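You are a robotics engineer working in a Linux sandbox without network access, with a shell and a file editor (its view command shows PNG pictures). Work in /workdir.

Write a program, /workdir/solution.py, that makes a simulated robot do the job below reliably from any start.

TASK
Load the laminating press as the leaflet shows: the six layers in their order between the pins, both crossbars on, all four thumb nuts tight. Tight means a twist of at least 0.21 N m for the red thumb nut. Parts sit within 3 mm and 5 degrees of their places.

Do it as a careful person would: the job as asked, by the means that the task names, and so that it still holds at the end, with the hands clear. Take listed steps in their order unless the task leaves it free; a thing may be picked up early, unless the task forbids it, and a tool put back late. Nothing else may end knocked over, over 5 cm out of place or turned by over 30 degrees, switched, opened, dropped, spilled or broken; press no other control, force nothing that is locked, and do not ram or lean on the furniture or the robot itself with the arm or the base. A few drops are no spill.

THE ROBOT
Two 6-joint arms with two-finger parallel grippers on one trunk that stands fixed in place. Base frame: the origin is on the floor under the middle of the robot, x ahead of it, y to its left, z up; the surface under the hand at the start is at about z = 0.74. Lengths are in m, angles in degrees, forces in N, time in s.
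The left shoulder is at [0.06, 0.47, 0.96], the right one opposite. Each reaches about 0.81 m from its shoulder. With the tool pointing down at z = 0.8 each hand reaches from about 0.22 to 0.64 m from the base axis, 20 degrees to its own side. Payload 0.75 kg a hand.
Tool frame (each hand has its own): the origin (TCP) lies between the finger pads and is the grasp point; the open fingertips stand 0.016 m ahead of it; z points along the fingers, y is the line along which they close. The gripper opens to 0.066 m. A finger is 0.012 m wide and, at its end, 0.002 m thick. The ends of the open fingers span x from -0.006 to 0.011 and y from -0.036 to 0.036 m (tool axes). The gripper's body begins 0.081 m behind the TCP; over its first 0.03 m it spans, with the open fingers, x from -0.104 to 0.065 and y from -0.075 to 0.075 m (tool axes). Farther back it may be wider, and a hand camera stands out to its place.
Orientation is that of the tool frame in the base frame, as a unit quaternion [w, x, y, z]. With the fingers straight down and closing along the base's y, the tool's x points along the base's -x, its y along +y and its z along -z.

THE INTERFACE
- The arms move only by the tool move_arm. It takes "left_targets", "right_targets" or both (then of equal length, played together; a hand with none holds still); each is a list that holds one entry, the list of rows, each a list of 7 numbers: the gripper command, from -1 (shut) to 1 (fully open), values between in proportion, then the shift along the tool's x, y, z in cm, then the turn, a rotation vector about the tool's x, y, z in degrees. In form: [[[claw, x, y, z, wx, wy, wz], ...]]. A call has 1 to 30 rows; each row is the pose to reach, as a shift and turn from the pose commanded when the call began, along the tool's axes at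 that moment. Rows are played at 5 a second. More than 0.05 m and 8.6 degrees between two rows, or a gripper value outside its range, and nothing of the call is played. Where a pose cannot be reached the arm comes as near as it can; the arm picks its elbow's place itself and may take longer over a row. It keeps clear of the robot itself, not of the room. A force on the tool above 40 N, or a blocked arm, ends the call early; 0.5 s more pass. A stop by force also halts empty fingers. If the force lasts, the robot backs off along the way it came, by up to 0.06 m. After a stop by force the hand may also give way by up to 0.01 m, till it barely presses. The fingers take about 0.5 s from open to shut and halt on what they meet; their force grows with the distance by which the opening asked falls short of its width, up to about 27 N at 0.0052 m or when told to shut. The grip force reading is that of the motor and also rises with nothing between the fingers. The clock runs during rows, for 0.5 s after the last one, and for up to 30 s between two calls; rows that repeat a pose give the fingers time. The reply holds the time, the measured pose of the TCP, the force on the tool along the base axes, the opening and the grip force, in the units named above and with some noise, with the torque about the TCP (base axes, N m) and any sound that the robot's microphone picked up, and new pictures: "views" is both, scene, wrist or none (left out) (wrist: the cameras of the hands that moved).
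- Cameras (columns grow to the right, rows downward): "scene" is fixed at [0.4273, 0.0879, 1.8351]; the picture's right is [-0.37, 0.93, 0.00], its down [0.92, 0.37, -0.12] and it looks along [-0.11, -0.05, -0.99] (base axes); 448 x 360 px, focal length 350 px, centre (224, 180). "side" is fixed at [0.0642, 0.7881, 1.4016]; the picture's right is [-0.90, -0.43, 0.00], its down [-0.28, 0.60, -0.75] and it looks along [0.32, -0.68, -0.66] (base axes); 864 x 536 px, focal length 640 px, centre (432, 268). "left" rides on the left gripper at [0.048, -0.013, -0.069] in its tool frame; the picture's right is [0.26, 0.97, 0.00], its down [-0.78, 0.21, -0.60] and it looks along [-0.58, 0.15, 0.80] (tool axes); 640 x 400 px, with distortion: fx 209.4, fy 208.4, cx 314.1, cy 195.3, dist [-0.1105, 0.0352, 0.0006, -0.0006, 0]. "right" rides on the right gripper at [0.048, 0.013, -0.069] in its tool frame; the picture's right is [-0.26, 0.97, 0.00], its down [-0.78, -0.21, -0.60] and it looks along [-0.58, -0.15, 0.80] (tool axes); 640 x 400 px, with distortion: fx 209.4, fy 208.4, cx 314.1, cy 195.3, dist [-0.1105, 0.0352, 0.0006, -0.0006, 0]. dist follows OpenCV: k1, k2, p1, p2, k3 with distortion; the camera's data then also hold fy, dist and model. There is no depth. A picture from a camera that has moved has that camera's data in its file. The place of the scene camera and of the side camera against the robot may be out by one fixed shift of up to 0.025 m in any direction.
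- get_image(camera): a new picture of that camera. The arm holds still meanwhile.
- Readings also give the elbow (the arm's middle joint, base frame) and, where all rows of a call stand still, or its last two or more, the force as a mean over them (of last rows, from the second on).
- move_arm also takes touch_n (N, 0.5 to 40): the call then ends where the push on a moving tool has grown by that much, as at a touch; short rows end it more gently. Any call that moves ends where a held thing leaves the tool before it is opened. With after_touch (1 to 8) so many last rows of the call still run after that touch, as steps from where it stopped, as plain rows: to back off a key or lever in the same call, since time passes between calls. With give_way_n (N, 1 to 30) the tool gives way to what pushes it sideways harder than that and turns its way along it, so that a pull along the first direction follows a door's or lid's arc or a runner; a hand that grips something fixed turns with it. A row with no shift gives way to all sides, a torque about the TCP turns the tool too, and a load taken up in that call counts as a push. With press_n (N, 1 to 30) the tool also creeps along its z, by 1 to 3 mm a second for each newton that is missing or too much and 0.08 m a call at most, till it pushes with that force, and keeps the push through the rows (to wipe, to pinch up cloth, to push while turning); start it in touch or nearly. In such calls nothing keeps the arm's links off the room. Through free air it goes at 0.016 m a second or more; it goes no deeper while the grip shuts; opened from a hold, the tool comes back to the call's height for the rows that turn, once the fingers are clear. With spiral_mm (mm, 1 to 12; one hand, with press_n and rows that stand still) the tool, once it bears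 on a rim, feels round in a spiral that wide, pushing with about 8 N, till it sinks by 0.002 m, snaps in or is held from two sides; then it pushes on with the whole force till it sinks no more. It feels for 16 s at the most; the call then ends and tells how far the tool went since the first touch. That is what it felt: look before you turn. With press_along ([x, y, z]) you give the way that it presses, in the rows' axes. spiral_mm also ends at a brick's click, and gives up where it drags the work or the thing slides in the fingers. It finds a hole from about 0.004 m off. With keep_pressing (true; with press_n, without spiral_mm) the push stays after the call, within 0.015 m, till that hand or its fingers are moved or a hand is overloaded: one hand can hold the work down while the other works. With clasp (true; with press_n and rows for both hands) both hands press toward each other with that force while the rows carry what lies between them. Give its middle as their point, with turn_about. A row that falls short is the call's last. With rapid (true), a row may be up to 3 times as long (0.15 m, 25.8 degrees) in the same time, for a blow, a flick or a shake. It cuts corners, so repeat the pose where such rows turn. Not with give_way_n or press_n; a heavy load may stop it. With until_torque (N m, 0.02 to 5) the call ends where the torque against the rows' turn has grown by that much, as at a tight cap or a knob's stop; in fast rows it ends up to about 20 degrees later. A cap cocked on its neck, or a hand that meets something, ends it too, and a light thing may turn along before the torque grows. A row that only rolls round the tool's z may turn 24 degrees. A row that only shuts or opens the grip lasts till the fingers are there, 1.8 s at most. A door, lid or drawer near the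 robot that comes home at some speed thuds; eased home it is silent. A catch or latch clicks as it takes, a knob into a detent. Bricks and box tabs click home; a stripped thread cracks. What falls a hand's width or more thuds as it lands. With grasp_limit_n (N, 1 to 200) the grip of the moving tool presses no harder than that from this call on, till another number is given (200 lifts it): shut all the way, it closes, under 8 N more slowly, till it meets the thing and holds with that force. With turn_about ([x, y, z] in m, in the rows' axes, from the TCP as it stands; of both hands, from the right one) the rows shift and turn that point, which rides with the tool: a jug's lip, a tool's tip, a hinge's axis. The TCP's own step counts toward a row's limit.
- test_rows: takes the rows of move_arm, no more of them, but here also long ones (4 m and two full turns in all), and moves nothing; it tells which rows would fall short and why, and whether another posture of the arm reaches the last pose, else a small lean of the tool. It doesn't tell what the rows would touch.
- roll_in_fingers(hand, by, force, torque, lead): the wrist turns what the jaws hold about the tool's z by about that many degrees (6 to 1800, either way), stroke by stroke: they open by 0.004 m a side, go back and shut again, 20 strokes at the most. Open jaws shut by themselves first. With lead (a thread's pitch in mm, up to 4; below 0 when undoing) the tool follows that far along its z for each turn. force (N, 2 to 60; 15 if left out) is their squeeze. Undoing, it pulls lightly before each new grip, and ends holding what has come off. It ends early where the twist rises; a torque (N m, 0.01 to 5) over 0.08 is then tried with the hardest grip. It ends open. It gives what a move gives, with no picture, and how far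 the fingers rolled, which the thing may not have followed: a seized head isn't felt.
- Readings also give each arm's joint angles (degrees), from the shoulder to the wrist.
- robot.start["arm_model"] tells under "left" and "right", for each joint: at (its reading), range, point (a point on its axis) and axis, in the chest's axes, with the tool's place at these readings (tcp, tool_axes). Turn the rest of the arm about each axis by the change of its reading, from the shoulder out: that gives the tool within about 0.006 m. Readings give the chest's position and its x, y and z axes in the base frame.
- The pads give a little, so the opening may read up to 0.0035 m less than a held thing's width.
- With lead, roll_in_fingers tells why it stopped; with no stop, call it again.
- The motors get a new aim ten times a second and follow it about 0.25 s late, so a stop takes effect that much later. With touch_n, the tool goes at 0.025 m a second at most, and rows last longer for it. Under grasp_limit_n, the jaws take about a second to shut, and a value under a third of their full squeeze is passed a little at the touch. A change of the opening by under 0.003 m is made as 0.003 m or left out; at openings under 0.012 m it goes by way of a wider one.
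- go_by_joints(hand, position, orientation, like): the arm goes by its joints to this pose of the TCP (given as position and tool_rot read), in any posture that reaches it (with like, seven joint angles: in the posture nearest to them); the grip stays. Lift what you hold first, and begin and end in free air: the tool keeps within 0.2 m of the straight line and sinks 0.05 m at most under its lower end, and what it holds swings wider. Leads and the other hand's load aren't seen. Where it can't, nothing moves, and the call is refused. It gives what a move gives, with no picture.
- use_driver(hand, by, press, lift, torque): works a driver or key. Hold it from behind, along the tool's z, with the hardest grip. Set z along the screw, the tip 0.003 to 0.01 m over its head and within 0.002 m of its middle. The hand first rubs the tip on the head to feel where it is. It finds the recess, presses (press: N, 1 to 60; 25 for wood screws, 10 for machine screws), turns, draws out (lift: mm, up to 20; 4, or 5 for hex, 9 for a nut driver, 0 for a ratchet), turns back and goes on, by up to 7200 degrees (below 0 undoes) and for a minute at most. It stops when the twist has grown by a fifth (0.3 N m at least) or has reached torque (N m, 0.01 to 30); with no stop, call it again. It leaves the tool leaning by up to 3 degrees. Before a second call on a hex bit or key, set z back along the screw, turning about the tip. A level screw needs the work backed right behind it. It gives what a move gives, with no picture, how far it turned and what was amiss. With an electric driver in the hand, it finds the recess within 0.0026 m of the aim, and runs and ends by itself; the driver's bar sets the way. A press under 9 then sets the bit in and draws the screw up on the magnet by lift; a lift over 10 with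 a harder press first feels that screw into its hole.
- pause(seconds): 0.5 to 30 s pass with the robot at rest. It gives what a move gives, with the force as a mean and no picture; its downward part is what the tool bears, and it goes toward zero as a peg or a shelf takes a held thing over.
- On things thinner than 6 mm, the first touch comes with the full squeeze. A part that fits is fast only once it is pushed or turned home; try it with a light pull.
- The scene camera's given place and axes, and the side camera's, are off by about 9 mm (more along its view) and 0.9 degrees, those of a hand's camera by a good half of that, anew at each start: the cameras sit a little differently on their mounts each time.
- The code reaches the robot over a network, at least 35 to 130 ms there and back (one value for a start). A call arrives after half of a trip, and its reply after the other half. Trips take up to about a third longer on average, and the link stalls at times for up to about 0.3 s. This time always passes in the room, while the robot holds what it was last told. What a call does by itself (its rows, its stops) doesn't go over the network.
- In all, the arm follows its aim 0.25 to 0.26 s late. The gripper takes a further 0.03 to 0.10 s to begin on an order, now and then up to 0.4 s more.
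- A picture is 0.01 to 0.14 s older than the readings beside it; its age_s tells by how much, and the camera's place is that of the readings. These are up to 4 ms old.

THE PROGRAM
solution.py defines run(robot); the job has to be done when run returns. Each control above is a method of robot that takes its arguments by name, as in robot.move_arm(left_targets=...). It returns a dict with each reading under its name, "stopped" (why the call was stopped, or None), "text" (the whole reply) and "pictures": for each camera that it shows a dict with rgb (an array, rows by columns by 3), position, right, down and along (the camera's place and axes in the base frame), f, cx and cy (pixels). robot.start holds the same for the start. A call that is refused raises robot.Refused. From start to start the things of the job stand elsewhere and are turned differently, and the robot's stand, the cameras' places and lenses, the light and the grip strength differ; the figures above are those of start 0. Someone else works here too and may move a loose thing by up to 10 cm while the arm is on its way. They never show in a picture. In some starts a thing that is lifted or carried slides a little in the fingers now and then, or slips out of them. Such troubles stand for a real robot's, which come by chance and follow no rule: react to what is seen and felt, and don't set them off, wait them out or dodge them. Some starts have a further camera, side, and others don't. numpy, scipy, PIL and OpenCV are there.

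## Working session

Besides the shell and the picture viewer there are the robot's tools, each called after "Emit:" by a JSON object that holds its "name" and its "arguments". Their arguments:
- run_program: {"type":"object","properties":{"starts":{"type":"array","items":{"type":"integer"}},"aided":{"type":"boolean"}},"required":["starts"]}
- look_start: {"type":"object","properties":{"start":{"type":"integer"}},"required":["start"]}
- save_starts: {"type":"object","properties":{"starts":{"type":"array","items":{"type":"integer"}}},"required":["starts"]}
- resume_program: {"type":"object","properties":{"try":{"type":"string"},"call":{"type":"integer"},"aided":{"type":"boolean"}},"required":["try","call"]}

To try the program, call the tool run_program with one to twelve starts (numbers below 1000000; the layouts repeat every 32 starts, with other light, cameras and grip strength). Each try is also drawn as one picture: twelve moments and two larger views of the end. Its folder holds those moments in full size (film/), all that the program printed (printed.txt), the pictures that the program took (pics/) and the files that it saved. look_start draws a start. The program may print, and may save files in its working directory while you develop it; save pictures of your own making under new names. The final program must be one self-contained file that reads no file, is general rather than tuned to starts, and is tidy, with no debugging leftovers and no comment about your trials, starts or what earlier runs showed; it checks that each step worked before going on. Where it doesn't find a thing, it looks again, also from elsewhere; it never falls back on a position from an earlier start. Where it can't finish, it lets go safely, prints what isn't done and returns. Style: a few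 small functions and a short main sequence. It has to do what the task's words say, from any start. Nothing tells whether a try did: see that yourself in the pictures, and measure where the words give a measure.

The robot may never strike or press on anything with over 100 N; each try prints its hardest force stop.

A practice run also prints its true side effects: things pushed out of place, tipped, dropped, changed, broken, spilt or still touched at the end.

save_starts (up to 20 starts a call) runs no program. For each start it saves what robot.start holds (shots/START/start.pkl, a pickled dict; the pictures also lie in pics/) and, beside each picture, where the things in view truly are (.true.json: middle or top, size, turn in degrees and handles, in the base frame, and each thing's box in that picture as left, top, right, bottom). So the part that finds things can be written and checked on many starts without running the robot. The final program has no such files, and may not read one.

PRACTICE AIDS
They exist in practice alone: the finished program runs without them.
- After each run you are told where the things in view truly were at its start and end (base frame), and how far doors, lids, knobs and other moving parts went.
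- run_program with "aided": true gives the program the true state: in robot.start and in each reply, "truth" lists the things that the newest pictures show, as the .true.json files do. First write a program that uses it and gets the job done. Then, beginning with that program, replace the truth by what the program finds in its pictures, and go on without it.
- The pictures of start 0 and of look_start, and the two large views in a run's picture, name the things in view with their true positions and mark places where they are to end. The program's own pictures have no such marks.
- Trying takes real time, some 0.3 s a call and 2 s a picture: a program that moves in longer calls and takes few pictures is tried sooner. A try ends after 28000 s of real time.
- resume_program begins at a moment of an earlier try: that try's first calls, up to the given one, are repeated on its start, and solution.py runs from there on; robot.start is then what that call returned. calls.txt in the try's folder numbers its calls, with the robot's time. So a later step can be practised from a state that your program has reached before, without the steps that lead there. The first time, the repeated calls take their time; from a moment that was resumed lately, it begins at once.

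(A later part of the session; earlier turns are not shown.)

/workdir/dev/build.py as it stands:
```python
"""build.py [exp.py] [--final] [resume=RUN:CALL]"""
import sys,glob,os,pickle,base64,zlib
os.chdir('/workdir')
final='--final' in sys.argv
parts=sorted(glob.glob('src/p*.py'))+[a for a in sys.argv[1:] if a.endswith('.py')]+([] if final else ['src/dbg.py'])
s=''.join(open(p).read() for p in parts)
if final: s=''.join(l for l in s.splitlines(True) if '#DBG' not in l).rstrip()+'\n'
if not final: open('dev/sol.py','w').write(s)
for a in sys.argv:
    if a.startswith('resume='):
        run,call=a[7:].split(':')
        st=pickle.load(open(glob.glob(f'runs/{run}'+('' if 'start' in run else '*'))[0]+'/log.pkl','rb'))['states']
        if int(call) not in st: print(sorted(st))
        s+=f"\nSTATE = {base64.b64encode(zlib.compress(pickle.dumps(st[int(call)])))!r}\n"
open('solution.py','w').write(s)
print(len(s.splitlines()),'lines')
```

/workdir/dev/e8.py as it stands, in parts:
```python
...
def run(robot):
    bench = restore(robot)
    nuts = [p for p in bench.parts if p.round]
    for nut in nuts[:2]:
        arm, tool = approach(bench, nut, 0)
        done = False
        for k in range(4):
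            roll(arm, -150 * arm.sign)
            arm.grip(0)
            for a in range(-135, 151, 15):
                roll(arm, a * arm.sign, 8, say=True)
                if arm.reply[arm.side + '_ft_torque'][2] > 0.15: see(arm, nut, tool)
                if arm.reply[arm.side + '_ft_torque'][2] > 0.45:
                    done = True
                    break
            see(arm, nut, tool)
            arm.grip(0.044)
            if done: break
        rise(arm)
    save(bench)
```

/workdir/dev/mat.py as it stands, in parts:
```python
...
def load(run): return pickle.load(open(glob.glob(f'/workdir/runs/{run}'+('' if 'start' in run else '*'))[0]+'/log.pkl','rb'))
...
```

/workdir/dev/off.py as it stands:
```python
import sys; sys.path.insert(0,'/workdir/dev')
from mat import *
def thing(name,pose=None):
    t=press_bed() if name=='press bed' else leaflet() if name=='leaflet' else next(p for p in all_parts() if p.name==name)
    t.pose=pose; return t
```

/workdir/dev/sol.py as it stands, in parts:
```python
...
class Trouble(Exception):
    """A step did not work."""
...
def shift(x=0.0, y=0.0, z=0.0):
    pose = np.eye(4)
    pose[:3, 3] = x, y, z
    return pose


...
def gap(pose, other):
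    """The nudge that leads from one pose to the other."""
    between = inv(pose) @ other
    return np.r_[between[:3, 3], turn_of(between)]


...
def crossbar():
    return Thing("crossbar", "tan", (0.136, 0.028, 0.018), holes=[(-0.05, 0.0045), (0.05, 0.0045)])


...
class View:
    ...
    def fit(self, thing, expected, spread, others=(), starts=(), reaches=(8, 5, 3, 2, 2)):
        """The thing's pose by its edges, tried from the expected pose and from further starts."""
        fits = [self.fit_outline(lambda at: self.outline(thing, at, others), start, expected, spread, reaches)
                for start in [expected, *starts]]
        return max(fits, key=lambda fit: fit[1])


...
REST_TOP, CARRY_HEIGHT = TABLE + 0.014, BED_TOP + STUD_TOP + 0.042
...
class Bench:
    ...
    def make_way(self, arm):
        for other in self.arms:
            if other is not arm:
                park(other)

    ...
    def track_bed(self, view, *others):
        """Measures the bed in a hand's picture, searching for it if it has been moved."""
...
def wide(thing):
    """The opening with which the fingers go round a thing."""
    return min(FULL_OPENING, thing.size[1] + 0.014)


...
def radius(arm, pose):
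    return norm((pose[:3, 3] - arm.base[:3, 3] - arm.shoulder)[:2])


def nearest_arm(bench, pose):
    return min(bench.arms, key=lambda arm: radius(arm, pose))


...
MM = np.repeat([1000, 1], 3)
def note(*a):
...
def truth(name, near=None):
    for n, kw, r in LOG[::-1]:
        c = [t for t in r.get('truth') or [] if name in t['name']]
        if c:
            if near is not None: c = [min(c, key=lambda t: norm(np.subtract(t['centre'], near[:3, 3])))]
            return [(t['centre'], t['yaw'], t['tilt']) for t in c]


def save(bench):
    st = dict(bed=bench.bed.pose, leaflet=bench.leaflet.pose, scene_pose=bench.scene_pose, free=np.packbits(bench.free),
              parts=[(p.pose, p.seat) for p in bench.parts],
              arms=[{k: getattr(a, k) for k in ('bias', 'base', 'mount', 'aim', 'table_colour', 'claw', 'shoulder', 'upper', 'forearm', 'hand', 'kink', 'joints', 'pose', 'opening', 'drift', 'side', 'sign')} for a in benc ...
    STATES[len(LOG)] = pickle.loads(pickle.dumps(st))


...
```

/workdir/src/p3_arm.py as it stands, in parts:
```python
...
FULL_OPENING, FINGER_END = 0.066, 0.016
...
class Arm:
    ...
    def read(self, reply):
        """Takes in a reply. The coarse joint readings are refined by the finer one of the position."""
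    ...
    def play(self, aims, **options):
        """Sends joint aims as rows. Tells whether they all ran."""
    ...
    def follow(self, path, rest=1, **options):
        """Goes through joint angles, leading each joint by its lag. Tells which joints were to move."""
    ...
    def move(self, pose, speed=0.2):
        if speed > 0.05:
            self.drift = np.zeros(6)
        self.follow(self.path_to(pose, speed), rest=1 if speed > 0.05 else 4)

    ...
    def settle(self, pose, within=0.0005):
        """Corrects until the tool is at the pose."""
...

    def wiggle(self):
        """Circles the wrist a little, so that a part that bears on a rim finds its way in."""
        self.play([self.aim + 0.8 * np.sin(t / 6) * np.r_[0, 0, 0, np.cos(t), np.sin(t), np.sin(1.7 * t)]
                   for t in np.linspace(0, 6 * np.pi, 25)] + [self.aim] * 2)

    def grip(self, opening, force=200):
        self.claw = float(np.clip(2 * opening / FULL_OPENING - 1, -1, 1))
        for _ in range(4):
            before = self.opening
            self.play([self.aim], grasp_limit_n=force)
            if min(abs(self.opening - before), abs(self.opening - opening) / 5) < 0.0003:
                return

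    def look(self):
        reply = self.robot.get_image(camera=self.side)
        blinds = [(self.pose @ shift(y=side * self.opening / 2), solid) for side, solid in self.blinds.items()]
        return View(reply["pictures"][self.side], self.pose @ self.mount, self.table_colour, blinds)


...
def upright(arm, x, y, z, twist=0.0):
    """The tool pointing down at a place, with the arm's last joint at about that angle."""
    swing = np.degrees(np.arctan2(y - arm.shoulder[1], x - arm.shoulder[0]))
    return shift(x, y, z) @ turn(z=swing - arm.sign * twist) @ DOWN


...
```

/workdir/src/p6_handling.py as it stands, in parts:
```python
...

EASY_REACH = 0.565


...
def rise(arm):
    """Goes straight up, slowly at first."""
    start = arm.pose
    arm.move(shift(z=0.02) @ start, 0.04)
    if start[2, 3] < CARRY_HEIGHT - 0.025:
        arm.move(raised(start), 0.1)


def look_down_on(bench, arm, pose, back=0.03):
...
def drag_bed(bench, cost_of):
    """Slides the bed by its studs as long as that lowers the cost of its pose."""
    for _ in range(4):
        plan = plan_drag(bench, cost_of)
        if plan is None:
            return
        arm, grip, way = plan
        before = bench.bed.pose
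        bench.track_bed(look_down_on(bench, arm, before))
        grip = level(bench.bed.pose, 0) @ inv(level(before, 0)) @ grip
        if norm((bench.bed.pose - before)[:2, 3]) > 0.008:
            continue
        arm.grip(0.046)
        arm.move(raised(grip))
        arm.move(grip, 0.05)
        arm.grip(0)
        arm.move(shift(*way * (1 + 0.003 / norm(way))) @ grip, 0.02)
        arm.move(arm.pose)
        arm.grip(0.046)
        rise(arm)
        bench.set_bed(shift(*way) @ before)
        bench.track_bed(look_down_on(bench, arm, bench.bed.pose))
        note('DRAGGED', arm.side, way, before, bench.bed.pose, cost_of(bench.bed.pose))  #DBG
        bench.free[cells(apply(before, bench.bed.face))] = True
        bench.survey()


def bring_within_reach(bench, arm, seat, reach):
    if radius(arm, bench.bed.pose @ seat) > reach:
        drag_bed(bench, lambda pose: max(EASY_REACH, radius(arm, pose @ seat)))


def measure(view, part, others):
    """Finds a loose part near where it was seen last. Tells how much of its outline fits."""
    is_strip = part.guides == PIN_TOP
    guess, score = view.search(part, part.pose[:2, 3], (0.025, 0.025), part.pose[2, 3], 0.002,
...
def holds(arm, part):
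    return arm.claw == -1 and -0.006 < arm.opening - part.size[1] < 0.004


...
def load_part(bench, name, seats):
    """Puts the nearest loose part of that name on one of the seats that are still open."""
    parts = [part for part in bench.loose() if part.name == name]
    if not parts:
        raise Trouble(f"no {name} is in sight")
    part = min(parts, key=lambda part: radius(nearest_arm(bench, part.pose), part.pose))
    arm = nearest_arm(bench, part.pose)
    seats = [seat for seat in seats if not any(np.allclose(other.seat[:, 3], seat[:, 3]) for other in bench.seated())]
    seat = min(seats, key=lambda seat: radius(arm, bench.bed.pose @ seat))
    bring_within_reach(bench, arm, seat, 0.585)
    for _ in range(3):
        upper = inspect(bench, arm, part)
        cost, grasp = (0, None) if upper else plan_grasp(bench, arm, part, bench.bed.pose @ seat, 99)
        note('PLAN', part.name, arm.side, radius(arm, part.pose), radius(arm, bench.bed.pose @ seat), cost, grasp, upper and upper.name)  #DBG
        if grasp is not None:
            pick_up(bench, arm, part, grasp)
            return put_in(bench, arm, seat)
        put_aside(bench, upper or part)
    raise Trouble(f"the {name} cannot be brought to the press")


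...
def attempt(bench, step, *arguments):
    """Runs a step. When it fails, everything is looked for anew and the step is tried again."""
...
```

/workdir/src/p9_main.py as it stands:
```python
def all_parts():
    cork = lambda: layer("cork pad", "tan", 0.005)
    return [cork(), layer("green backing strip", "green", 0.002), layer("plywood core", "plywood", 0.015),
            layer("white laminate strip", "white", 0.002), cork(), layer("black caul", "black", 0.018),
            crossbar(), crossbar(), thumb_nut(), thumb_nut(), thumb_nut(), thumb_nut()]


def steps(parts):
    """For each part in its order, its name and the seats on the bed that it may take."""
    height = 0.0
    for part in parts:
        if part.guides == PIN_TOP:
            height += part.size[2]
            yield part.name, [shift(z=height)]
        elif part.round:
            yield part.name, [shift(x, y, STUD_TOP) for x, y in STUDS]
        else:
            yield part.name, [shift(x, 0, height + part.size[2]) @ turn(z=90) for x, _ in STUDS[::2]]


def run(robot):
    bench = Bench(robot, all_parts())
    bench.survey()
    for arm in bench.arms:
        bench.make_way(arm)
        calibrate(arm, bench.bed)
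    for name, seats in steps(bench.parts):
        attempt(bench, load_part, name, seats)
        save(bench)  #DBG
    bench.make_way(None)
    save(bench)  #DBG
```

```bash
cd /workdir && cat runs/018*/trace.txt | sed -E 's/ROLL [0-9]+ /R /; s/ True / /; s/ None//; s/\[[^]]* ([-0-9.]+)\] (0\.0[0-9]+) \[[^,]*, [^,]*, /lag \1 op \2 tq [/' | sed -E 's/nut \[[^]]*\] [0-9.]+ \[[^]]*\]/nut/' | cut -c1-200 | head -120
```

```text
6 v0:   bed [0.0291 -1.90 0.0498 -0.0862 0.12 -0.79] 0.9281
10 v1:   bed [-0.87 0.39 -0.0157 -0.0255 0.0173 -0.21] 0.9486
17 v1: R 135 135.5 lag 0.50 op 0.0308 tq [0.09]
18 v1: R 120 120.5 lag 0.50 op 0.0308 tq [0.04]
19 v1: R 105 105.5 lag 0.50 op 0.0308 tq [0.03]
20 v1: R 90 90.3 lag 0.30 op 0.0308 tq [0.08]
21 v1: R 75 75.4 lag 0.40 op 0.0308 tq [0.04]
22 v1: R 60 60.5 lag 0.50 op 0.0308 tq [0.09]
23 v1: R 45 45 lag 0. op 0.0308 tq [0.01]
24 v1: R 30 30.2 lag 0.20 op 0.0308 tq [0.06]
25 v1: R 15 15.3 lag 0.30 op 0.0308 tq [0.08]
26 v1: R 0 0 lag 0. op 0.0308 tq [0.12]
27 v1: R -15 -14.8 lag 0.20 op 0.0308 tq [0.08]
28 v1: R -30 -29.7 lag 0.30 op 0.0308 tq [0.05]
29 v1: R -45 -45 lag 0. op 0.0308 tq [0.08]
30 v1: R -60 -59.5 lag 0.50 op 0.0308 tq [0.09]
31 v1: R -75 -74.7 lag 0.30 op 0.0308 tq [0.05]
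32 v1: R -90 -89.4 lag 0.60 op 0.0308 tq [0.05]
33 v1: R -105 -104.7 lag 0.30 op 0.0308 tq [0.07]
34 v1: R -120 -119.8 lag 0.20 op 0.0308 tq [0.03]
35 v1: R -135 -134.9 lag 0.1 op 0.0308 tq [0.03]
36 v1: R -150 -149.6 lag 0.40 op 0.0308 tq [0.06]
37 v2: nut [([0.394, 0.07, 0.844], -152.0, 0)] [([0.341, 0.017, 0.8], 3.0, 0)] [([0.396, 0.019, 0.826], -88.0, 0)]
42 v2: R 135 135.3 lag 0.30 op 0.0296 tq [0.03]
43 v2: R 120 120.5 lag 0.50 op 0.0296 tq [0.06]
44 v2: R 105 105.3 lag 0.30 op 0.0296 tq [0.07]
45 v2: R 90 90 lag 0. op 0.0293 tq [0.09]
46 v2: R 75 75.3 lag 0.30 op 0.0293 tq [0.07]
47 v2: R 60 60.4 lag 0.40 op 0.0293 tq [0.1]
48 v2: R 45 45.3 lag 0.30 op 0.0293 tq [0.1]
49 v2: R 30 30.2 lag 0.20 op 0.0293 tq [0.1]
50 v2: R 15 15.4 lag 0.40 op 0.0293 tq [0.08]
51 v2: R 0 0.5 lag 0.50 op 0.0293 tq [0.1]
52 v2: R -15 -14.8 lag 0.20 op 0.0289 tq [0.13]
53 v2: R -30 -29.4 lag 0.60 op 0.0289 tq [0.15]
54 v2: R -45 -44.2 lag 0.80 op 0.0289 tq [0.17]
55 v3: nut [([0.394, 0.07, 0.843], 19.0, 0)] [([0.341, 0.017, 0.8], 3.0, 0)] [([0.395, 0.019, 0.826], -87.0, 1)]
56 v3: R -60 -59.2 lag 0.80 op 0.0289 tq [0.15]
57 v3: R -75 -73.7 lag 1.30 op 0.0289 tq [0.29]
58 v4: nut [([0.394, 0.07, 0.843], -8.0, 0)] [([0.341, 0.017, 0.8], 3.0, 0)] [([0.395, 0.019, 0.826], -87.0, 1)]
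59 v4: R -90 -88.6 lag 1.40 op 0.0289 tq [0.34]
60 v5: nut [([0.394, 0.07, 0.843], -20.0, 0)] [([0.341, 0.017, 0.8], 3.0, 0)] [([0.395, 0.019, 0.826], -87.0, 1)]
61 v5: R -105 -103.7 lag 1.30 op 0.0296 tq [0.34]
62 v6: nut [([0.394, 0.07, 0.843], -25.0, 0)] [([0.341, 0.017, 0.8], 3.0, 0)] [([0.395, 0.019, 0.826], -87.0, 1)]
63 v6: R -120 -118.3 lag 1.70 op 0.0296 tq [0.37]
64 v7: nut [([0.393, 0.071, 0.843], -35.0, 0)] [([0.341, 0.018, 0.8], 3.0, 0)] [([0.395, 0.02, 0.826], -87.0, 1)]
65 v7: R -135 -133.1 lag 1.90 op 0.0296 tq [0.44]
66 v8: nut [([0.393, 0.071, 0.843], -50.0, 0)] [([0.341, 0.018, 0.8], 3.0, 0)] [([0.395, 0.021, 0.826], -87.0, 1)]
67 v8: R -150 -147.4 lag 2.60 op 0.0296 tq [0.58]
68 v9: nut [([0.393, 0.072, 0.843], -64.0, 0)] [([0.341, 0.019, 0.8], 3.0, 0)] [([0.395, 0.021, 0.826], -86.0, 1)]
69 v10: nut [([0.393, 0.072, 0.843], -64.0, 0)] [([0.341, 0.019, 0.8], 3.0, 0)] [([0.395, 0.021, 0.826], -86.0, 1)]
79 v11:   bed [-0.67 1.57 -0.0728 0.26 0.16 1.21] 0.9272
83 v12:   bed [-0.21 0.18 0.11 -0.0485 0.0918 -0.13] 0.8363
92 v12: R -135 -135.1 lag -0.1 op 0.0308 tq [0.03]
93 v12: R -120 -120.3 lag -0.30 op 0.0308 tq [0.02]
94 v12: R -105 -105.1 lag -0.1 op 0.0308 tq [0.04]
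95 v12: R -90 -90.1 lag -0.1 op 0.0308 tq [0.05]
96 v12: R -75 -75.6 lag -0.60 op 0.0308 tq [0.04]
97 v12: R -60 -60.1 lag -0.10 op 0.0308 tq [0.05]
98 v12: R -45 -45.3 lag -0.30 op 0.0308 tq [0.02]
99 v12: R -30 -30.3 lag -0.30 op 0.0308 tq [0.06]
100 v12: R -15 -15.2 lag -0.20 op 0.0308 tq [0.06]
101 v12: R 0 -0.4 lag -0.40 op 0.0308 tq [0.05]
102 v12: R 15 14.7 lag -0.30 op 0.0308 tq [0.04]
103 v12: R 30 29.6 lag -0.40 op 0.0308 tq [0.03]
104 v12: R 45 44.8 lag -0.20 op 0.0308 tq [0.06]
105 v12: R 60 59.4 lag -0.60 op 0.0308 tq [0.09]
106 v12: R 75 74.8 lag -0.20 op 0.0308 tq [0.01]
107 v12: R 90 89.6 lag -0.40 op 0.0308 tq [-0.01]
108 v12: R 105 104.3 lag -0.70 op 0.0308 tq [0.09]
109 v12: R 120 119.4 lag -0.60 op 0.0308 tq [0.07]
110 v12: R 135 134.4 lag -0.60 op 0.0308 tq [0.07]
111 v12: R 150 149.6 lag -0.40 op 0.0308 tq [0.06]
112 v13: nut [([0.289, -0.035, 0.844], 175.0, 0)] [([0.34, 0.019, 0.8], 3.0, 0)] [([0.286, 0.014, 0.826], -86.0, 0)]
117 v13: R -135 -135.4 lag -0.40 op 0.03 tq [0.07]
118 v13: R -120 -120.5 lag -0.50 op 0.03 tq [0.02]
119 v13: R -105 -105.1 lag -0.1 op 0.03 tq [0.02]
120 v13: R -90 -90.3 lag -0.30 op 0.03 tq [0.06]
121 v13: R -75 -75.5 lag -0.50 op 0.03 tq [0.02]
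122 v13: R -60 -60.7 lag -0.70 op 0.03 tq [0.09]
123 v13: R -45 -45.6 lag -0.60 op 0.0296 tq [0.13]
124 v13: R -30 -30.6 lag -0.60 op 0.0289 tq [0.09]
125 v13: R -15 -15.6 lag -0.60 op 0.0289 tq [0.13]
126 v13: R 0 -0.7 lag -0.70 op 0.0289 tq [0.17]
127 v14: nut [([0.289, -0.035, 0.843], 36.0, 0)] [([0.34, 0.019, 0.8], 3.0, 0)] [([0.286, 0.014, 0.826], -86.0, 1)]
128 v14: R 15 14 lag -1.00 op 0.0289 tq [0.19]
129 v15: nut [([0.289, -0.035, 0.843], 23.0, 0)] [([0.34, 0.019, 0.8], 3.0, 0)] [([0.286, 0.014, 0.826], -86.0, 1)]
130 v15: R 30 28.7 lag -1.30 op 0.0289 tq [0.19]
131 v16: nut [([0.289, -0.035, 0.843], 9.0, 0)] [([0.34, 0.019, 0.8], 3.0, 0)] [([0.286, 0.014, 0.826], -86.0, 1)]
132 v16: R 45 43.6 lag -1.40 op 0.0289 tq [0.29]
133 v17: nut [([0.289, -0.035, 0.843], -5.0, 0)] [([0.34, 0.019, 0.8], 3.0, 0)] [([0.286, 0.014, 0.826], -86.0, 1)]
134 v17: R 60 58.2 lag -1.80 op 0.0289 tq [0.34]
135 v18: nut [([0.289, -0.035, 0.843], -19.0, 0)] [([0.34, 0.019, 0.8], 3.0, 0)] [([0.286, 0.014, 0.826], -86.0, 1)]
136 v18: R 75 73.3 lag -1.70 op 0.0289 tq [0.38]
137 v19: nut [([0.289, -0.035, 0.843], -32.0, 0)] [([0.34, 0.019, 0.8], 3.0, 0)] [([0.286, 0.014, 0.826], -86.0, 1)]
138 v19: R 90 88.5 lag -1.50 op 0.0296 tq [0.31]
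139 v20: nut [([0.289, -0.035, 0.843], -38.0, 0)] [([0.34, 0.019, 0.8], 3.0, 0)] [([0.286, 0.014, 0.826], -86.0, 1)]
140 v20: R 105 104.4 lag -0.60 op 0.0274 tq [0.18]
141 v21: nut [([0.289, -0.036, 0.843], -38.0, 0)] [([0.34, 0.017, 0.8], 4.0, 0)] [([0.286, 0.012, 0.826], -86.0, 1)]
142 v21: R 120 118.2 lag -1.80 op 0.0258 tq [0.41]
143 v22: nut [([0.289, -0.039, 0.843], -40.0, 0)] [([0.34, 0.016, 0.8], 5.0, 0)] [([0.285, 0.01, 0.826], -85.0, 1)]
144 v22: R 135 132.4 lag -2.60 op 0.0258 tq [0.57]
145 v23: nut [([0.288, -0.041, 0.843], -53.0, 0)] [([0.34, 0.013, 0.8], 3.0, 0)] [([0.286, 0.008, 0.826], -86.0, 1)]
146 v24: nut [([0.288, -0.041, 0.843], -53.0, 0)] [([0.34, 0.013, 0.8], 3.0, 0)] [([0.286, 0.008, 0.826], -86.0, 1)]
149 v24: cpu 1.403
```

```bash
cd /workdir && sed -i 's/for nut in nuts\[:2\]/for nut in nuts[2:] + nuts[:2]/; s/> 0.45/> 0.36/' dev/e8.py && python3 dev/build.py dev/e8.py resume=018:149; tail -1 runs/018*/calls.txt
```

```text
1316 lines
912 1889.5 s move_arm
```

Emit:
{"name": "resume_program", "arguments": {"try": "018_start0", "call": 912, "aided": true}}

```text
start 0: the program ran to its end; ended at 2164 s after 189 calls; force stops 0; side effects: none; picture: runs/019_start0/film.png
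truly, at the start (base frame, m): press bed middle [0.347, 0.044, 0.8], turned 9.0 degrees; cork pad middle [0.428, 0.392, 0.756], turned -82.0 degrees; green backing strip middle [0.273, -0.25, 0.755], turned -104.0 degrees; plywood core middle [0.292, 0.344, 0.763], turned 150.0 degrees; white laminate strip middle [0.27, 0.37, 0.755], turned -82.0 degrees; cork pad middle [0.433, -0.29, 0.756], turned -104.0 degrees; black caul middle [0.285, -0.252, 0.765], turned 102.0 degrees; beech crossbar middle [0.528, 0.132, 0.749], turned -86.0 degrees; beech crossbar middle [0.538, -0.037, 0.749], turned -88.0 degrees; red thumb nut middle [0.595, 0.295, 0.749], turned 92.0 degrees; red thumb nut middle [0.494, 0.248, 0.749], turned 86.0 degrees; red thumb nut middle [0.451, -0.089, 0.749], turned -55.0 degrees; red thumb nut middle [0.561, -0.246, 0.749], turned -83.0 degrees; batten rest middle [0.349, 0.381, 0.747], turned -82.0 degrees; batten rest middle [0.355, -0.271, 0.747], turned -104.0 degrees; leaflet middle [0.671, 0.011, 0.873], turned -90.0 degrees
truly, at the end (base frame, m): press bed middle [0.341, 0.014, 0.8], turned 3.0 degrees; cork pad middle [0.34, 0.014, 0.772], turned 4.0 degrees; green backing strip middle [0.341, 0.014, 0.776], turned -176.0 degrees; plywood core middle [0.34, 0.014, 0.784], turned -177.0 degrees; white laminate strip middle [0.341, 0.014, 0.793], turned 3.0 degrees; cork pad middle [0.341, 0.014, 0.796], turned -177.0 degrees; black caul middle [0.34, 0.014, 0.807], turned 3.0 degrees; beech crossbar middle [0.287, 0.01, 0.825], turned -87.0 degrees; beech crossbar middle [0.395, 0.016, 0.826], turned -87.0 degrees; red thumb nut middle [0.393, 0.067, 0.843], turned -63.0 degrees; red thumb nut middle [0.283, 0.06, 0.844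], turned -113.0 degrees; red thumb nut middle [0.289, -0.039, 0.843], turned -54.0 degrees; red thumb nut middle [0.399, -0.033, 0.844], turned -90.0 degrees; batten rest middle [0.355, -0.271, 0.747], turned -104.0 degrees; leaflet middle [0.671, 0.011, 0.873], turned -90.0 degrees
```

```bash
cd /workdir && cat runs/019*/trace.txt | sed -E 's/ROLL [0-9]+ /R /; s/ True / /; s/ None//; s/\[[^]]* ([-0-9.]+)\] (0\.0[0-9]+) \[[^,]*, [^,]*, /lag \1 op \2 tq [/' | sed -E 's/nut \[[^]]*\] [0-9.]+ \[[^]]*\]/nut/' | cut -c1-200 | head -120
```

```text
6 v0:   bed [-0.0045 -6.72 0.13 -0.16 0.13 -0.14] 0.8838
10 v1:   bed [-0.23 0.36 0.41 0.12 -0.0065 0.17] 0.8489
17 v1: R 135 135.6 lag 0.60 op 0.03 tq [0.1]
18 v1: R 120 120.8 lag 0.80 op 0.03 tq [0.09]
19 v1: R 105 105.3 lag 0.30 op 0.03 tq [0.07]
20 v1: R 90 90.6 lag 0.60 op 0.03 tq [0.12]
21 v1: R 75 75.4 lag 0.40 op 0.03 tq [0.08]
22 v1: R 60 60.7 lag 0.70 op 0.03 tq [0.16]
23 v2: nut [([0.282, 0.059, 0.845], 172.0, 0)] [([0.34, 0.013, 0.8], 3.0, 0)] [([0.286, 0.008, 0.826], -86.0, 1)]
24 v2: R 45 45.6 lag 0.60 op 0.03 tq [0.15]
25 v2: R 30 30.8 lag 0.80 op 0.03 tq [0.16]
26 v3: nut [([0.282, 0.059, 0.845], 142.0, 0)] [([0.34, 0.013, 0.8], 3.0, 0)] [([0.286, 0.008, 0.826], -86.0, 1)]
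27 v3: R 15 15.6 lag 0.60 op 0.03 tq [0.11]
28 v3: R 0 0.6 lag 0.60 op 0.03 tq [0.17]
29 v4: nut [([0.282, 0.059, 0.844], 112.0, 0)] [([0.34, 0.013, 0.8], 3.0, 0)] [([0.286, 0.008, 0.826], -86.0, 1)]
30 v4: R -15 -14.6 lag 0.40 op 0.03 tq [0.11]
31 v4: R -30 -29.3 lag 0.70 op 0.03 tq [0.15]
32 v4: R -45 -44.3 lag 0.70 op 0.03 tq [0.15]
33 v4: R -60 -59.5 lag 0.50 op 0.03 tq [0.15]
34 v4: R -75 -74.3 lag 0.70 op 0.03 tq [0.12]
35 v4: R -90 -88.9 lag 1.10 op 0.03 tq [0.2]
36 v5: nut [([0.282, 0.059, 0.844], 22.0, 0)] [([0.34, 0.013, 0.8], 3.0, 0)] [([0.286, 0.009, 0.826], -87.0, 1)]
37 v5: R -105 -103.9 lag 1.10 op 0.03 tq [0.22]
38 v6: nut [([0.282, 0.06, 0.844], 7.0, 0)] [([0.34, 0.013, 0.8], 3.0, 0)] [([0.286, 0.009, 0.826], -87.0, 0)]
39 v6: R -120 -119.1 lag 0.90 op 0.03 tq [0.18]
40 v7: nut [([0.282, 0.06, 0.844], -8.0, 0)] [([0.34, 0.013, 0.8], 3.0, 0)] [([0.286, 0.009, 0.826], -87.0, 0)]
41 v7: R -135 -134.4 lag 0.60 op 0.03 tq [0.21]
42 v8: nut [([0.282, 0.06, 0.844], -23.0, 0)] [([0.34, 0.013, 0.8], 3.0, 0)] [([0.286, 0.009, 0.826], -87.0, 0)]
43 v8: R -150 -149.1 lag 0.90 op 0.03 tq [0.2]
44 v9: nut [([0.283, 0.06, 0.844], -38.0, 0)] [([0.34, 0.013, 0.8], 3.0, 0)] [([0.286, 0.009, 0.826], -87.0, 0)]
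45 v10: nut [([0.283, 0.06, 0.844], -38.0, 0)] [([0.34, 0.013, 0.8], 3.0, 0)] [([0.286, 0.009, 0.826], -87.0, 0)]
50 v10: R 135 135.7 lag 0.70 op 0.0289 tq [0.21]
51 v11: nut [([0.282, 0.06, 0.844], -39.0, 0)] [([0.34, 0.013, 0.8], 3.0, 0)] [([0.286, 0.009, 0.826], -87.0, 0)]
52 v11: R 120 120.6 lag 0.60 op 0.0289 tq [0.21]
53 v12: nut [([0.282, 0.06, 0.844], -51.0, 0)] [([0.34, 0.013, 0.8], 3.0, 0)] [([0.286, 0.009, 0.826], -87.0, 0)]
54 v12: R 105 106.1 lag 1.10 op 0.0289 tq [0.24]
55 v13: nut [([0.282, 0.06, 0.844], -65.0, 0)] [([0.34, 0.013, 0.8], 3.0, 0)] [([0.286, 0.009, 0.826], -87.0, 0)]
56 v13: R 90 91.3 lag 1.30 op 0.0289 tq [0.29]
57 v14: nut [([0.282, 0.06, 0.844], -80.0, 0)] [([0.34, 0.013, 0.8], 3.0, 0)] [([0.286, 0.009, 0.826], -87.0, 0)]
58 v14: R 75 76.3 lag 1.30 op 0.0289 tq [0.29]
59 v15: nut [([0.282, 0.06, 0.844], -95.0, 0)] [([0.34, 0.013, 0.8], 3.0, 0)] [([0.286, 0.009, 0.826], -87.0, 0)]
60 v15: R 60 61.3 lag 1.30 op 0.0285 tq [0.35]
61 v16: nut [([0.282, 0.06, 0.844], -110.0, 0)] [([0.34, 0.013, 0.8], 3.0, 0)] [([0.286, 0.009, 0.825], -87.0, 0)]
62 v16: R 45 47.6 lag 2.60 op 0.0296 tq [0.63]
63 v17: nut [([0.282, 0.06, 0.844], -113.0, 0)] [([0.34, 0.013, 0.8], 3.0, 0)] [([0.286, 0.009, 0.825], -87.0, 0)]
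64 v18: nut [([0.282, 0.06, 0.844], -113.0, 0)] [([0.34, 0.013, 0.8], 3.0, 0)] [([0.286, 0.009, 0.825], -87.0, 0)]
73 v19:   bed [-0.18 0.96 0.0394 0.12 0.0329 -0.16] 0.9347
77 v20:   bed [-0.19 -0.16 -0.33 -0.0235 -0.0619 -0.0917] 0.9644
86 v20: R -135 -135.5 lag -0.50 op 0.03 tq [0.09]
87 v20: R -120 -120.9 lag -0.90 op 0.03 tq [0.15]
88 v20: R -105 -106 lag -1.00 op 0.03 tq [0.16]
89 v21: nut [([0.398, -0.033, 0.845], -124.0, 0)] [([0.34, 0.013, 0.8], 3.0, 0)] [([0.394, 0.016, 0.826], -87.0, 1)]
90 v21: R -90 -90.7 lag -0.70 op 0.03 tq [0.13]
91 v21: R -75 -76.1 lag -1.10 op 0.03 tq [0.16]
92 v22: nut [([0.398, -0.033, 0.845], -154.0, 0)] [([0.34, 0.013, 0.8], 3.0, 0)] [([0.394, 0.016, 0.826], -87.0, 1)]
93 v22: R -60 -60.6 lag -0.60 op 0.03 tq [0.17]
94 v23: nut [([0.398, -0.033, 0.845], -170.0, 0)] [([0.34, 0.013, 0.8], 3.0, 0)] [([0.394, 0.016, 0.826], -87.0, 1)]
95 v23: R -45 -45.8 lag -0.80 op 0.03 tq [0.13]
96 v23: R -30 -30.9 lag -0.90 op 0.03 tq [0.16]
97 v24: nut [([0.398, -0.033, 0.845], 161.0, 0)] [([0.34, 0.013, 0.8], 3.0, 0)] [([0.394, 0.016, 0.826], -87.0, 1)]
98 v24: R -15 -15.5 lag -0.50 op 0.03 tq [0.17]
99 v25: nut [([0.398, -0.033, 0.845], 145.0, 0)] [([0.34, 0.013, 0.8], 3.0, 0)] [([0.394, 0.016, 0.826], -87.0, 1)]
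100 v25: R 0 -0.9 lag -0.90 op 0.03 tq [0.17]
101 v26: nut [([0.398, -0.033, 0.845], 131.0, 0)] [([0.34, 0.013, 0.8], 3.0, 0)] [([0.394, 0.016, 0.826], -87.0, 1)]
102 v26: R 15 14.3 lag -0.70 op 0.03 tq [0.17]
103 v27: nut [([0.398, -0.033, 0.845], 115.0, 0)] [([0.34, 0.013, 0.8], 3.0, 0)] [([0.394, 0.016, 0.826], -87.0, 1)]
104 v27: R 30 28.8 lag -1.20 op 0.03 tq [0.17]
105 v28: nut [([0.398, -0.033, 0.845], 101.0, 0)] [([0.34, 0.013, 0.8], 3.0, 0)] [([0.394, 0.016, 0.826], -87.0, 1)]
106 v28: R 45 44 lag -1.00 op 0.03 tq [0.14]
107 v28: R 60 58.7 lag -1.30 op 0.03 tq [0.25]
108 v29: nut [([0.398, -0.033, 0.844], 71.0, 0)] [([0.34, 0.013, 0.8], 3.0, 0)] [([0.394, 0.016, 0.826], -87.0, 1)]
109 v29: R 75 73.8 lag -1.20 op 0.03 tq [0.19]
110 v30: nut [([0.398, -0.033, 0.844], 56.0, 0)] [([0.34, 0.013, 0.8], 3.0, 0)] [([0.394, 0.016, 0.826], -87.0, 1)]
111 v30: R 90 88.8 lag -1.20 op 0.03 tq [0.2]
112 v31: nut [([0.398, -0.034, 0.844], 41.0, 0)] [([0.34, 0.013, 0.8], 3.0, 0)] [([0.394, 0.015, 0.826], -87.0, 1)]
113 v31: R 105 103.9 lag -1.10 op 0.03 tq [0.2]
114 v32: nut [([0.398, -0.034, 0.844], 26.0, 0)] [([0.34, 0.013, 0.8], 3.0, 0)] [([0.394, 0.015, 0.826], -87.0, 1)]
115 v32: R 120 118.9 lag -1.10 op 0.03 tq [0.23]
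116 v33: nut [([0.398, -0.034, 0.844], 11.0, 0)] [([0.34, 0.013, 0.8], 3.0, 0)] [([0.394, 0.015, 0.826], -87.0, 1)]
117 v33: R 135 134.3 lag -0.70 op 0.03 tq [0.14]
118 v33: R 150 148.9 lag -1.10 op 0.03 tq [0.24]
119 v34: nut [([0.397, -0.034, 0.844], -19.0, 0)] [([0.34, 0.013, 0.8], 3.0, 0)] [([0.394, 0.015, 0.826], -87.0, 1)]
120 v35: nut [([0.397, -0.034, 0.844], -19.0, 0)] [([0.34, 0.013, 0.8], 3.0, 0)] [([0.394, 0.015, 0.826], -87.0, 1)]
125 v35: R -135 -136 lag -1.00 op 0.0289 tq [0.19]
126 v36: nut [([0.398, -0.034, 0.844], -20.0, 0)] [([0.34, 0.013, 0.8], 3.0, 0)] [([0.394, 0.015, 0.826], -87.0, 1)]
127 v36: R -120 -121.4 lag -1.40 op 0.0289 tq [0.26]
128 v37: nut [([0.398, -0.034, 0.844], -30.0, 0)] [([0.34, 0.013, 0.8], 3.0, 0)] [([0.394, 0.015, 0.826], -87.0, 1)]
129 v37: R -105 -106 lag -1.00 op 0.0289 tq [0.3]
130 v38: nut [([0.398, -0.034, 0.844], -42.0, 0)] [([0.34, 0.013, 0.8], 3.0, 0)] [([0.394, 0.015, 0.826], -87.0, 1)]
131 v38: R -90 -91.2 lag -1.20 op 0.0293 tq [0.26]
132 v39: nut [([0.398, -0.034, 0.844], -53.0, 0)] [([0.34, 0.013, 0.8], 3.0, 0)] [([0.394, 0.015, 0.826], -87.0, 1)]
133 v39: R -75 -76.4 lag -1.40 op 0.0293 tq [0.3]
134 v40: nut [([0.398, -0.034, 0.844], -66.0, 0)] [([0.34, 0.013, 0.8], 3.0, 0)] [([0.394, 0.015, 0.826], -87.0, 1)]
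135 v40: R -60 -61.4 lag -1.40 op 0.0293 tq [0.36]
136 v41: nut [([0.398, -0.034, 0.844], -75.0, 0)] [([0.34, 0.013, 0.8], 3.0, 0)] [([0.394, 0.015, 0.826], -87.0, 0)]
137 v41: R -45 -46.5 lag -1.50 op 0.0293 tq [0.37]
138 v42: nut [([0.399, -0.033, 0.844], -89.0, 0)] [([0.341, 0.014, 0.8], 3.0, 0)] [([0.395, 0.016, 0.826], -87.0, 0)]
139 v43: nut [([0.399, -0.033, 0.844], -89.0, 0)] [([0.341, 0.014, 0.8], 3.0, 0)] [([0.395, 0.016, 0.826], -87.0, 0)]
148 v44:   bed [1.34 0.21 0.18 -0.0799 0.20 0.17] 0.9418
152 v45:   bed [-0.58 0.32 0.0622 -0.0632 0.0793 -0.38] 0.8627
159 v45: R 135 137.5 lag 2.50 op 0.0289 tq [0.56]
160 v46: nut [([0.393, 0.067, 0.843], -63.0, 0)] [([0.341, 0.014, 0.8], 3.0, 0)] [([0.395, 0.016, 0.826], -87.0, 0)]
161 v47: nut [([0.393, 0.067, 0.843], -63.0, 0)] [([0.341, 0.014, 0.8], 3.0, 0)] [([0.395, 0.016, 0.826], -87.0, 0)]
170 v48:   bed [0.0967 -0.51 0.17 0.24 0.15 0.47] 0.9341
174 v49:   bed [-0.46 0.61 -0.33 0.0753 0.20 0.14] 0.8345
182 v49: R -135 -135.9 lag -0.90 op 0.0289 tq [0.23]
183 v50: nut [([0.289, -0.039, 0.843], -53.0, 0)] [([0.341, 0.014, 0.8], 3.0, 0)] [([0.287, 0.01, 0.825], -87.0, 0)]
184 v50: R -120 -121.9 lag -1.90 op 0.0296 tq [0.51]
185 v51: nut [([0.289, -0.039, 0.843], -54.0, 0)] [([0.341, 0.014, 0.8], 3.0, 0)] [([0.287, 0.01, 0.825], -87.0, 0)]
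186 v52: nut [([0.289, -0.039, 0.843], -54.0, 0)] [([0.341, 0.014, 0.8], 3.0, 0)] [([0.287, 0.01, 0.825], -87.0, 0)]
189 v52: cpu 2.266
```

```bash
cd /workdir && cat > dev/t.py <<'EOF'
from off import *
L=load('019')['log']
r=[r for n,k,r in L if r.get('truth')][-1]
print(r.keys()); print(r['truth'][:3]); print([t for t in r['truth'] if 'nut' in t['name']][:1])
print(L[184][2]['text'])
print(set(k for n,kw,r in L for k in r))
EOF
python3 dev/t.py; cat runs/019*/printed.txt
```

```text
dict_keys(['stopped', 'text', 'time_s', 'left_position', 'left_tool_rot', 'left_wrist_force', 'left_ft_torque', 'left_opening', 'left_gripper_force', 'left_joint angles', 'left_elbow', 'right_position', 'right_tool_rot', 'right_wrist_force', 'right_ft_torque', 'right_opening', 'right_gripper_force', 'right_joint angles', 'right_elbow', "right joints allow a turn about the tool's z of", 'chest position', 'chest axes', 'truth'])
[{'name': 'press bed', 'centre': [0.341, 0.014, 0.8], 'size': [0.27, 0.15, 0.12], 'yaw': 3.0, 'tilt': 0, 'foot_top_z': [0.74, 0.86]}, {'name': 'cork pad', 'centre': [0.34, 0.014, 0.772], 'size': [0.2, 0.05, 0.005], 'yaw': 4.0, 'tilt': 0, 'foot_top_z': [0.77, 0.775]}, {'name': 'green backing strip', 'centre': [0.341, 0.014, 0.776], 'size': [0.2, 0.05, 0.002], 'yaw': -176.0, 'tilt': 0, 'foot_top_z': [0.775, 0.777]}]
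[{'name': 'red thumb nut', 'centre': [0.393, 0.067, 0.843], 'size': [0.032, 0.032, 0.018], 'yaw': -63.0, 'tilt': 0, 'foot_top_z': [0.834, 0.852]}]
taken
{'right_mean force', 'left_ft_torque', 'taken', "right joints allow a turn about the tool's z of", 'left_opening', 'right_joint angles', 'text', 'left_position', 'left_wrist_force', 'left_tool_rot', 'right_gripper_force', 'chest position', "left joints allow a turn about the tool's z of", 'chest axes', 'time_s', 'right_wrist_force', 'right_tool_rot', 'stopped', 'right_ft_torque', 'left_elbow', 'left_mean force', 'right_opening', 'truth', 'right_position', 'right_elbow', 'left_gripper_force', 'left_joint angles'}
```

View /workdir/runs/019_start0/film.png

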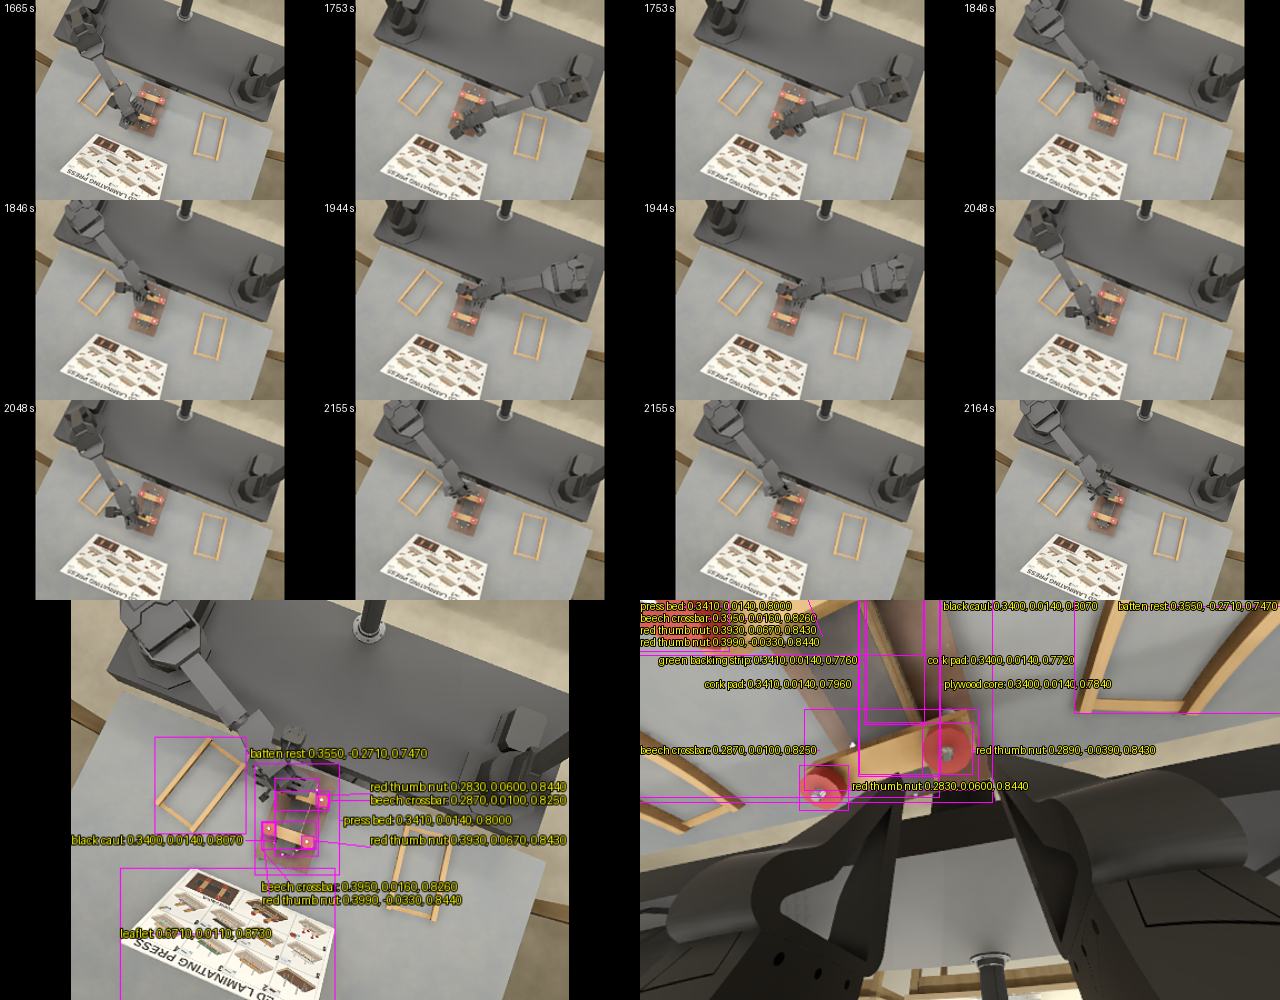

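```bash
cd /workdir
python3 - <<'EOF'
p='src/p3_arm.py';s=open(p).read()
s=s.replace('''    def wiggle(self):''','''    def relax(self):
        """Aims at the present pose, so that the arm neither pushes nor creeps."""
        self.follow([self.joints])

    def roll(self, angle):
        """Turns the last joint to that angle, clockwise seen from above. Gives the twist that it meets."""
        last = np.r_[self.aim[:5], self.sign * angle]
        if not self.play([*np.linspace(self.aim, last, 2 + int(norm(last - self.aim) / 20))[1:], last, last]):
            raise Trouble(f"the {self.side} wrist was stopped")
        return self.reply[self.side + "_ft_torque"][2]

    def wiggle(self):''')
open(p,'w').write(s)
p='src/p6_handling.py';s=open(p).read()
s=s.replace('''        arm.move(shift(*way * (1 + 0.003 / norm(way))) @ grip, 0.02)
        arm.move(arm.pose)
''','''        goal = aim = shift(*way) @ grip
        for _ in range(3):
            arm.move(aim, 0.02)
            note('  pulled', (goal - arm.pose)[:3, 3] * 1000, arm.opening)  #DBG
            aim = shift(*np.clip((goal - arm.pose)[:2, 3], -0.008, 0.008)) @ aim
        arm.relax()
''')
s=s.replace('''def bring_within_reach(bench, arm, seat, reach):
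    if radius(arm, bench.bed.pose @ seat) > reach:
        drag_bed(bench, lambda pose: max(EASY_REACH, radius(arm, pose @ seat)))
''','''def bring_within_reach(bench, arm, seat, reach):
    """Slides the bed nearer if the seat is beyond that reach, and so that both arms can still get at it."""
    def cost_of(pose):
        return max(reach - 0.015, radius(arm, pose @ seat)) + sum(max(EASY_REACH, radius(each, pose)) for each in bench.arms) / 2

    if radius(arm, bench.bed.pose @ seat) > reach:
        drag_bed(bench, cost_of)
''')
s=s.replace("    bring_within_reach(bench, arm, seat, 0.585)\n","    bring_within_reach(bench, arm, seat, UPRIGHT_REACH + (0 if part.thin or part.round else 0.04))\n")
s=s.replace("EASY_REACH = 0.565\n","EASY_REACH, UPRIGHT_REACH = 0.565, 0.58\n")
open(p,'w').write(s)
open('src/p7_nuts.py','w').write('''# ---------------------------------------------------------------- tightening

BARS_TOP, PITCH, STROKE = 0.065, 0.00125, 300
SNUG, TIGHT = 0.14, 0.45  # readings in N m; they include about 0.06 of the wrist's own friction


def measure_nut(bench, arm, nut):
    """Finds the bed, and how far down its stud the nut has got."""
    view = arm.look()
    bench.track_bed(view)
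    starts = [nut.pose @ shift(z=z) for z in (-0.004, 0.004)]
    pose, share = view.fit(nut, nut.pose, (0.001, 0.001, 0.005, 0.3, 0.3, 0.01), starts=starts, reaches=(5, 3, 2, 2))
    note('  nut', gap(nut.pose, pose) * MM, share, nut.seat[2, 3], truth('nut', pose))  #DBG
    if share < 0.5:
        raise Trouble("a thumb nut is not on its stud")
    nut.seat = nut.seat @ shift(z=gap(nut.pose, pose)[2])
    nut.pose = pose


def centre_on_nut(bench, arm, nut):
    measure_nut(bench, arm, nut)
    tool = upright(arm, *nut.pose[:2, 3], bench.bed.pose[2, 3] + BARS_TOP + 0.007 + FINGER_END, arm.sign * arm.joints[5])
    if norm((tool - arm.pose)[:3, 3] * (1, 1, 0.5)) > 0.0015:
        arm.move(tool, 0.03)
        arm.settle(tool, 0.001)
        arm.relax()


def stroke(arm, nut):
    """Turns the nut between the fingers through one stroke, or less if it is tight before. Gives that angle."""
    arm.roll(-STROKE / 2)
    arm.grip(0)
    if not holds(arm, nut):
        raise Trouble("the fingers missed a thumb nut")
    angle = nut.twist = 0
    while angle < STROKE and nut.twist < TIGHT:
        angle = min(STROKE, angle + (50 if nut.twist < SNUG and nut.seat[2, 3] > 0 else 10))
        nut.twist = arm.roll(angle - STROKE / 2)
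    note('  stroke', angle, nut.twist, arm.opening)  #DBG
    arm.grip(wide(nut))
    arm.roll(0)
    nut.seat = nut.seat @ shift(z=-PITCH * angle / 360)
    return angle


def screw_down(bench, nut):
    """Turns a nut till it is tight, but by no more than its free way, lest it tip the crossbar."""
    arm = nearest_arm(bench, nut.pose)
    bring_within_reach(bench, arm, nut.seat, UPRIGHT_REACH)
    bench.track_bed(look_down_on(bench, arm, bench.bed.pose))
    arm.grip(wide(nut))
    arm.move(upright(arm, *nut.pose[:2, 3], CARRY_HEIGHT))
    angle = 0
    for _ in range(7):
        centre_on_nut(bench, arm, nut)
        angle += stroke(arm, nut)
        if nut.twist >= TIGHT:
            break
    measure_nut(bench, arm, nut)
    note('SCREWED', angle, nut.twist, nut.seat[2, 3])  #DBG
    rise(arm)
    return angle


def tighten(bench):
    """Goes round the nuts until none of them gives any more."""
    nuts = sorted((part for part in bench.parts if part.round), key=lambda nut: nut.pose[1, 3])
    for _ in range(5):
        if max([attempt(bench, screw_down, nut) for nut in nuts]) <= 60:
            break
    if any(nut.twist < TIGHT or nut.seat[2, 3] > BARS_TOP + nut.size[2] + 0.003 for nut in nuts):
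        raise Trouble("a thumb nut is not tight on its crossbar")


''')
p='src/p7_nuts.py';s=open(p).read()
s=s.replace('''    angle = nut.twist = 0
    while angle < STROKE and nut.twist < TIGHT:
        angle = min(STROKE, angle + (50 if nut.twist < SNUG and nut.seat[2, 3] > 0 else 10))
        nut.twist = arm.roll(angle - STROKE / 2)
''','''    is_free = nut.seat[2, 3] > BARS_TOP + nut.size[2] + 0.002
    angle = nut.twist = 0
    while angle < STROKE and nut.twist < TIGHT:
        angle = min(STROKE, angle + (10 if nut.twist > SNUG else 100 if is_free else 20))
        nut.twist = arm.roll(angle - STROKE / 2)
''')
open(p,'w').write(s)
p='src/p9_main.py';s=open(p).read()
s=s.replace('''    bench.make_way(None)
    save(bench)  #DBG
''','''    tighten(bench)
    bench.make_way(None)
    print('DONE')  #DBG
''')
open(p,'w').write(s)
EOF
python3 dev/build.py
cat > dev/tr.sh <<'EOF'
#!/bin/bash
# tr.sh RUN [pattern]
grep -E "${2:-SEATED|PLAN|DRAG|TEXT|ASIDE|cpu|TROUBLE|SCREWED|Error|Trouble}" /workdir/runs/$1*/trace.txt | cut -c1-${3:-170}
EOF
chmod +x dev/tr.sh
```

```text
1358 lines
```

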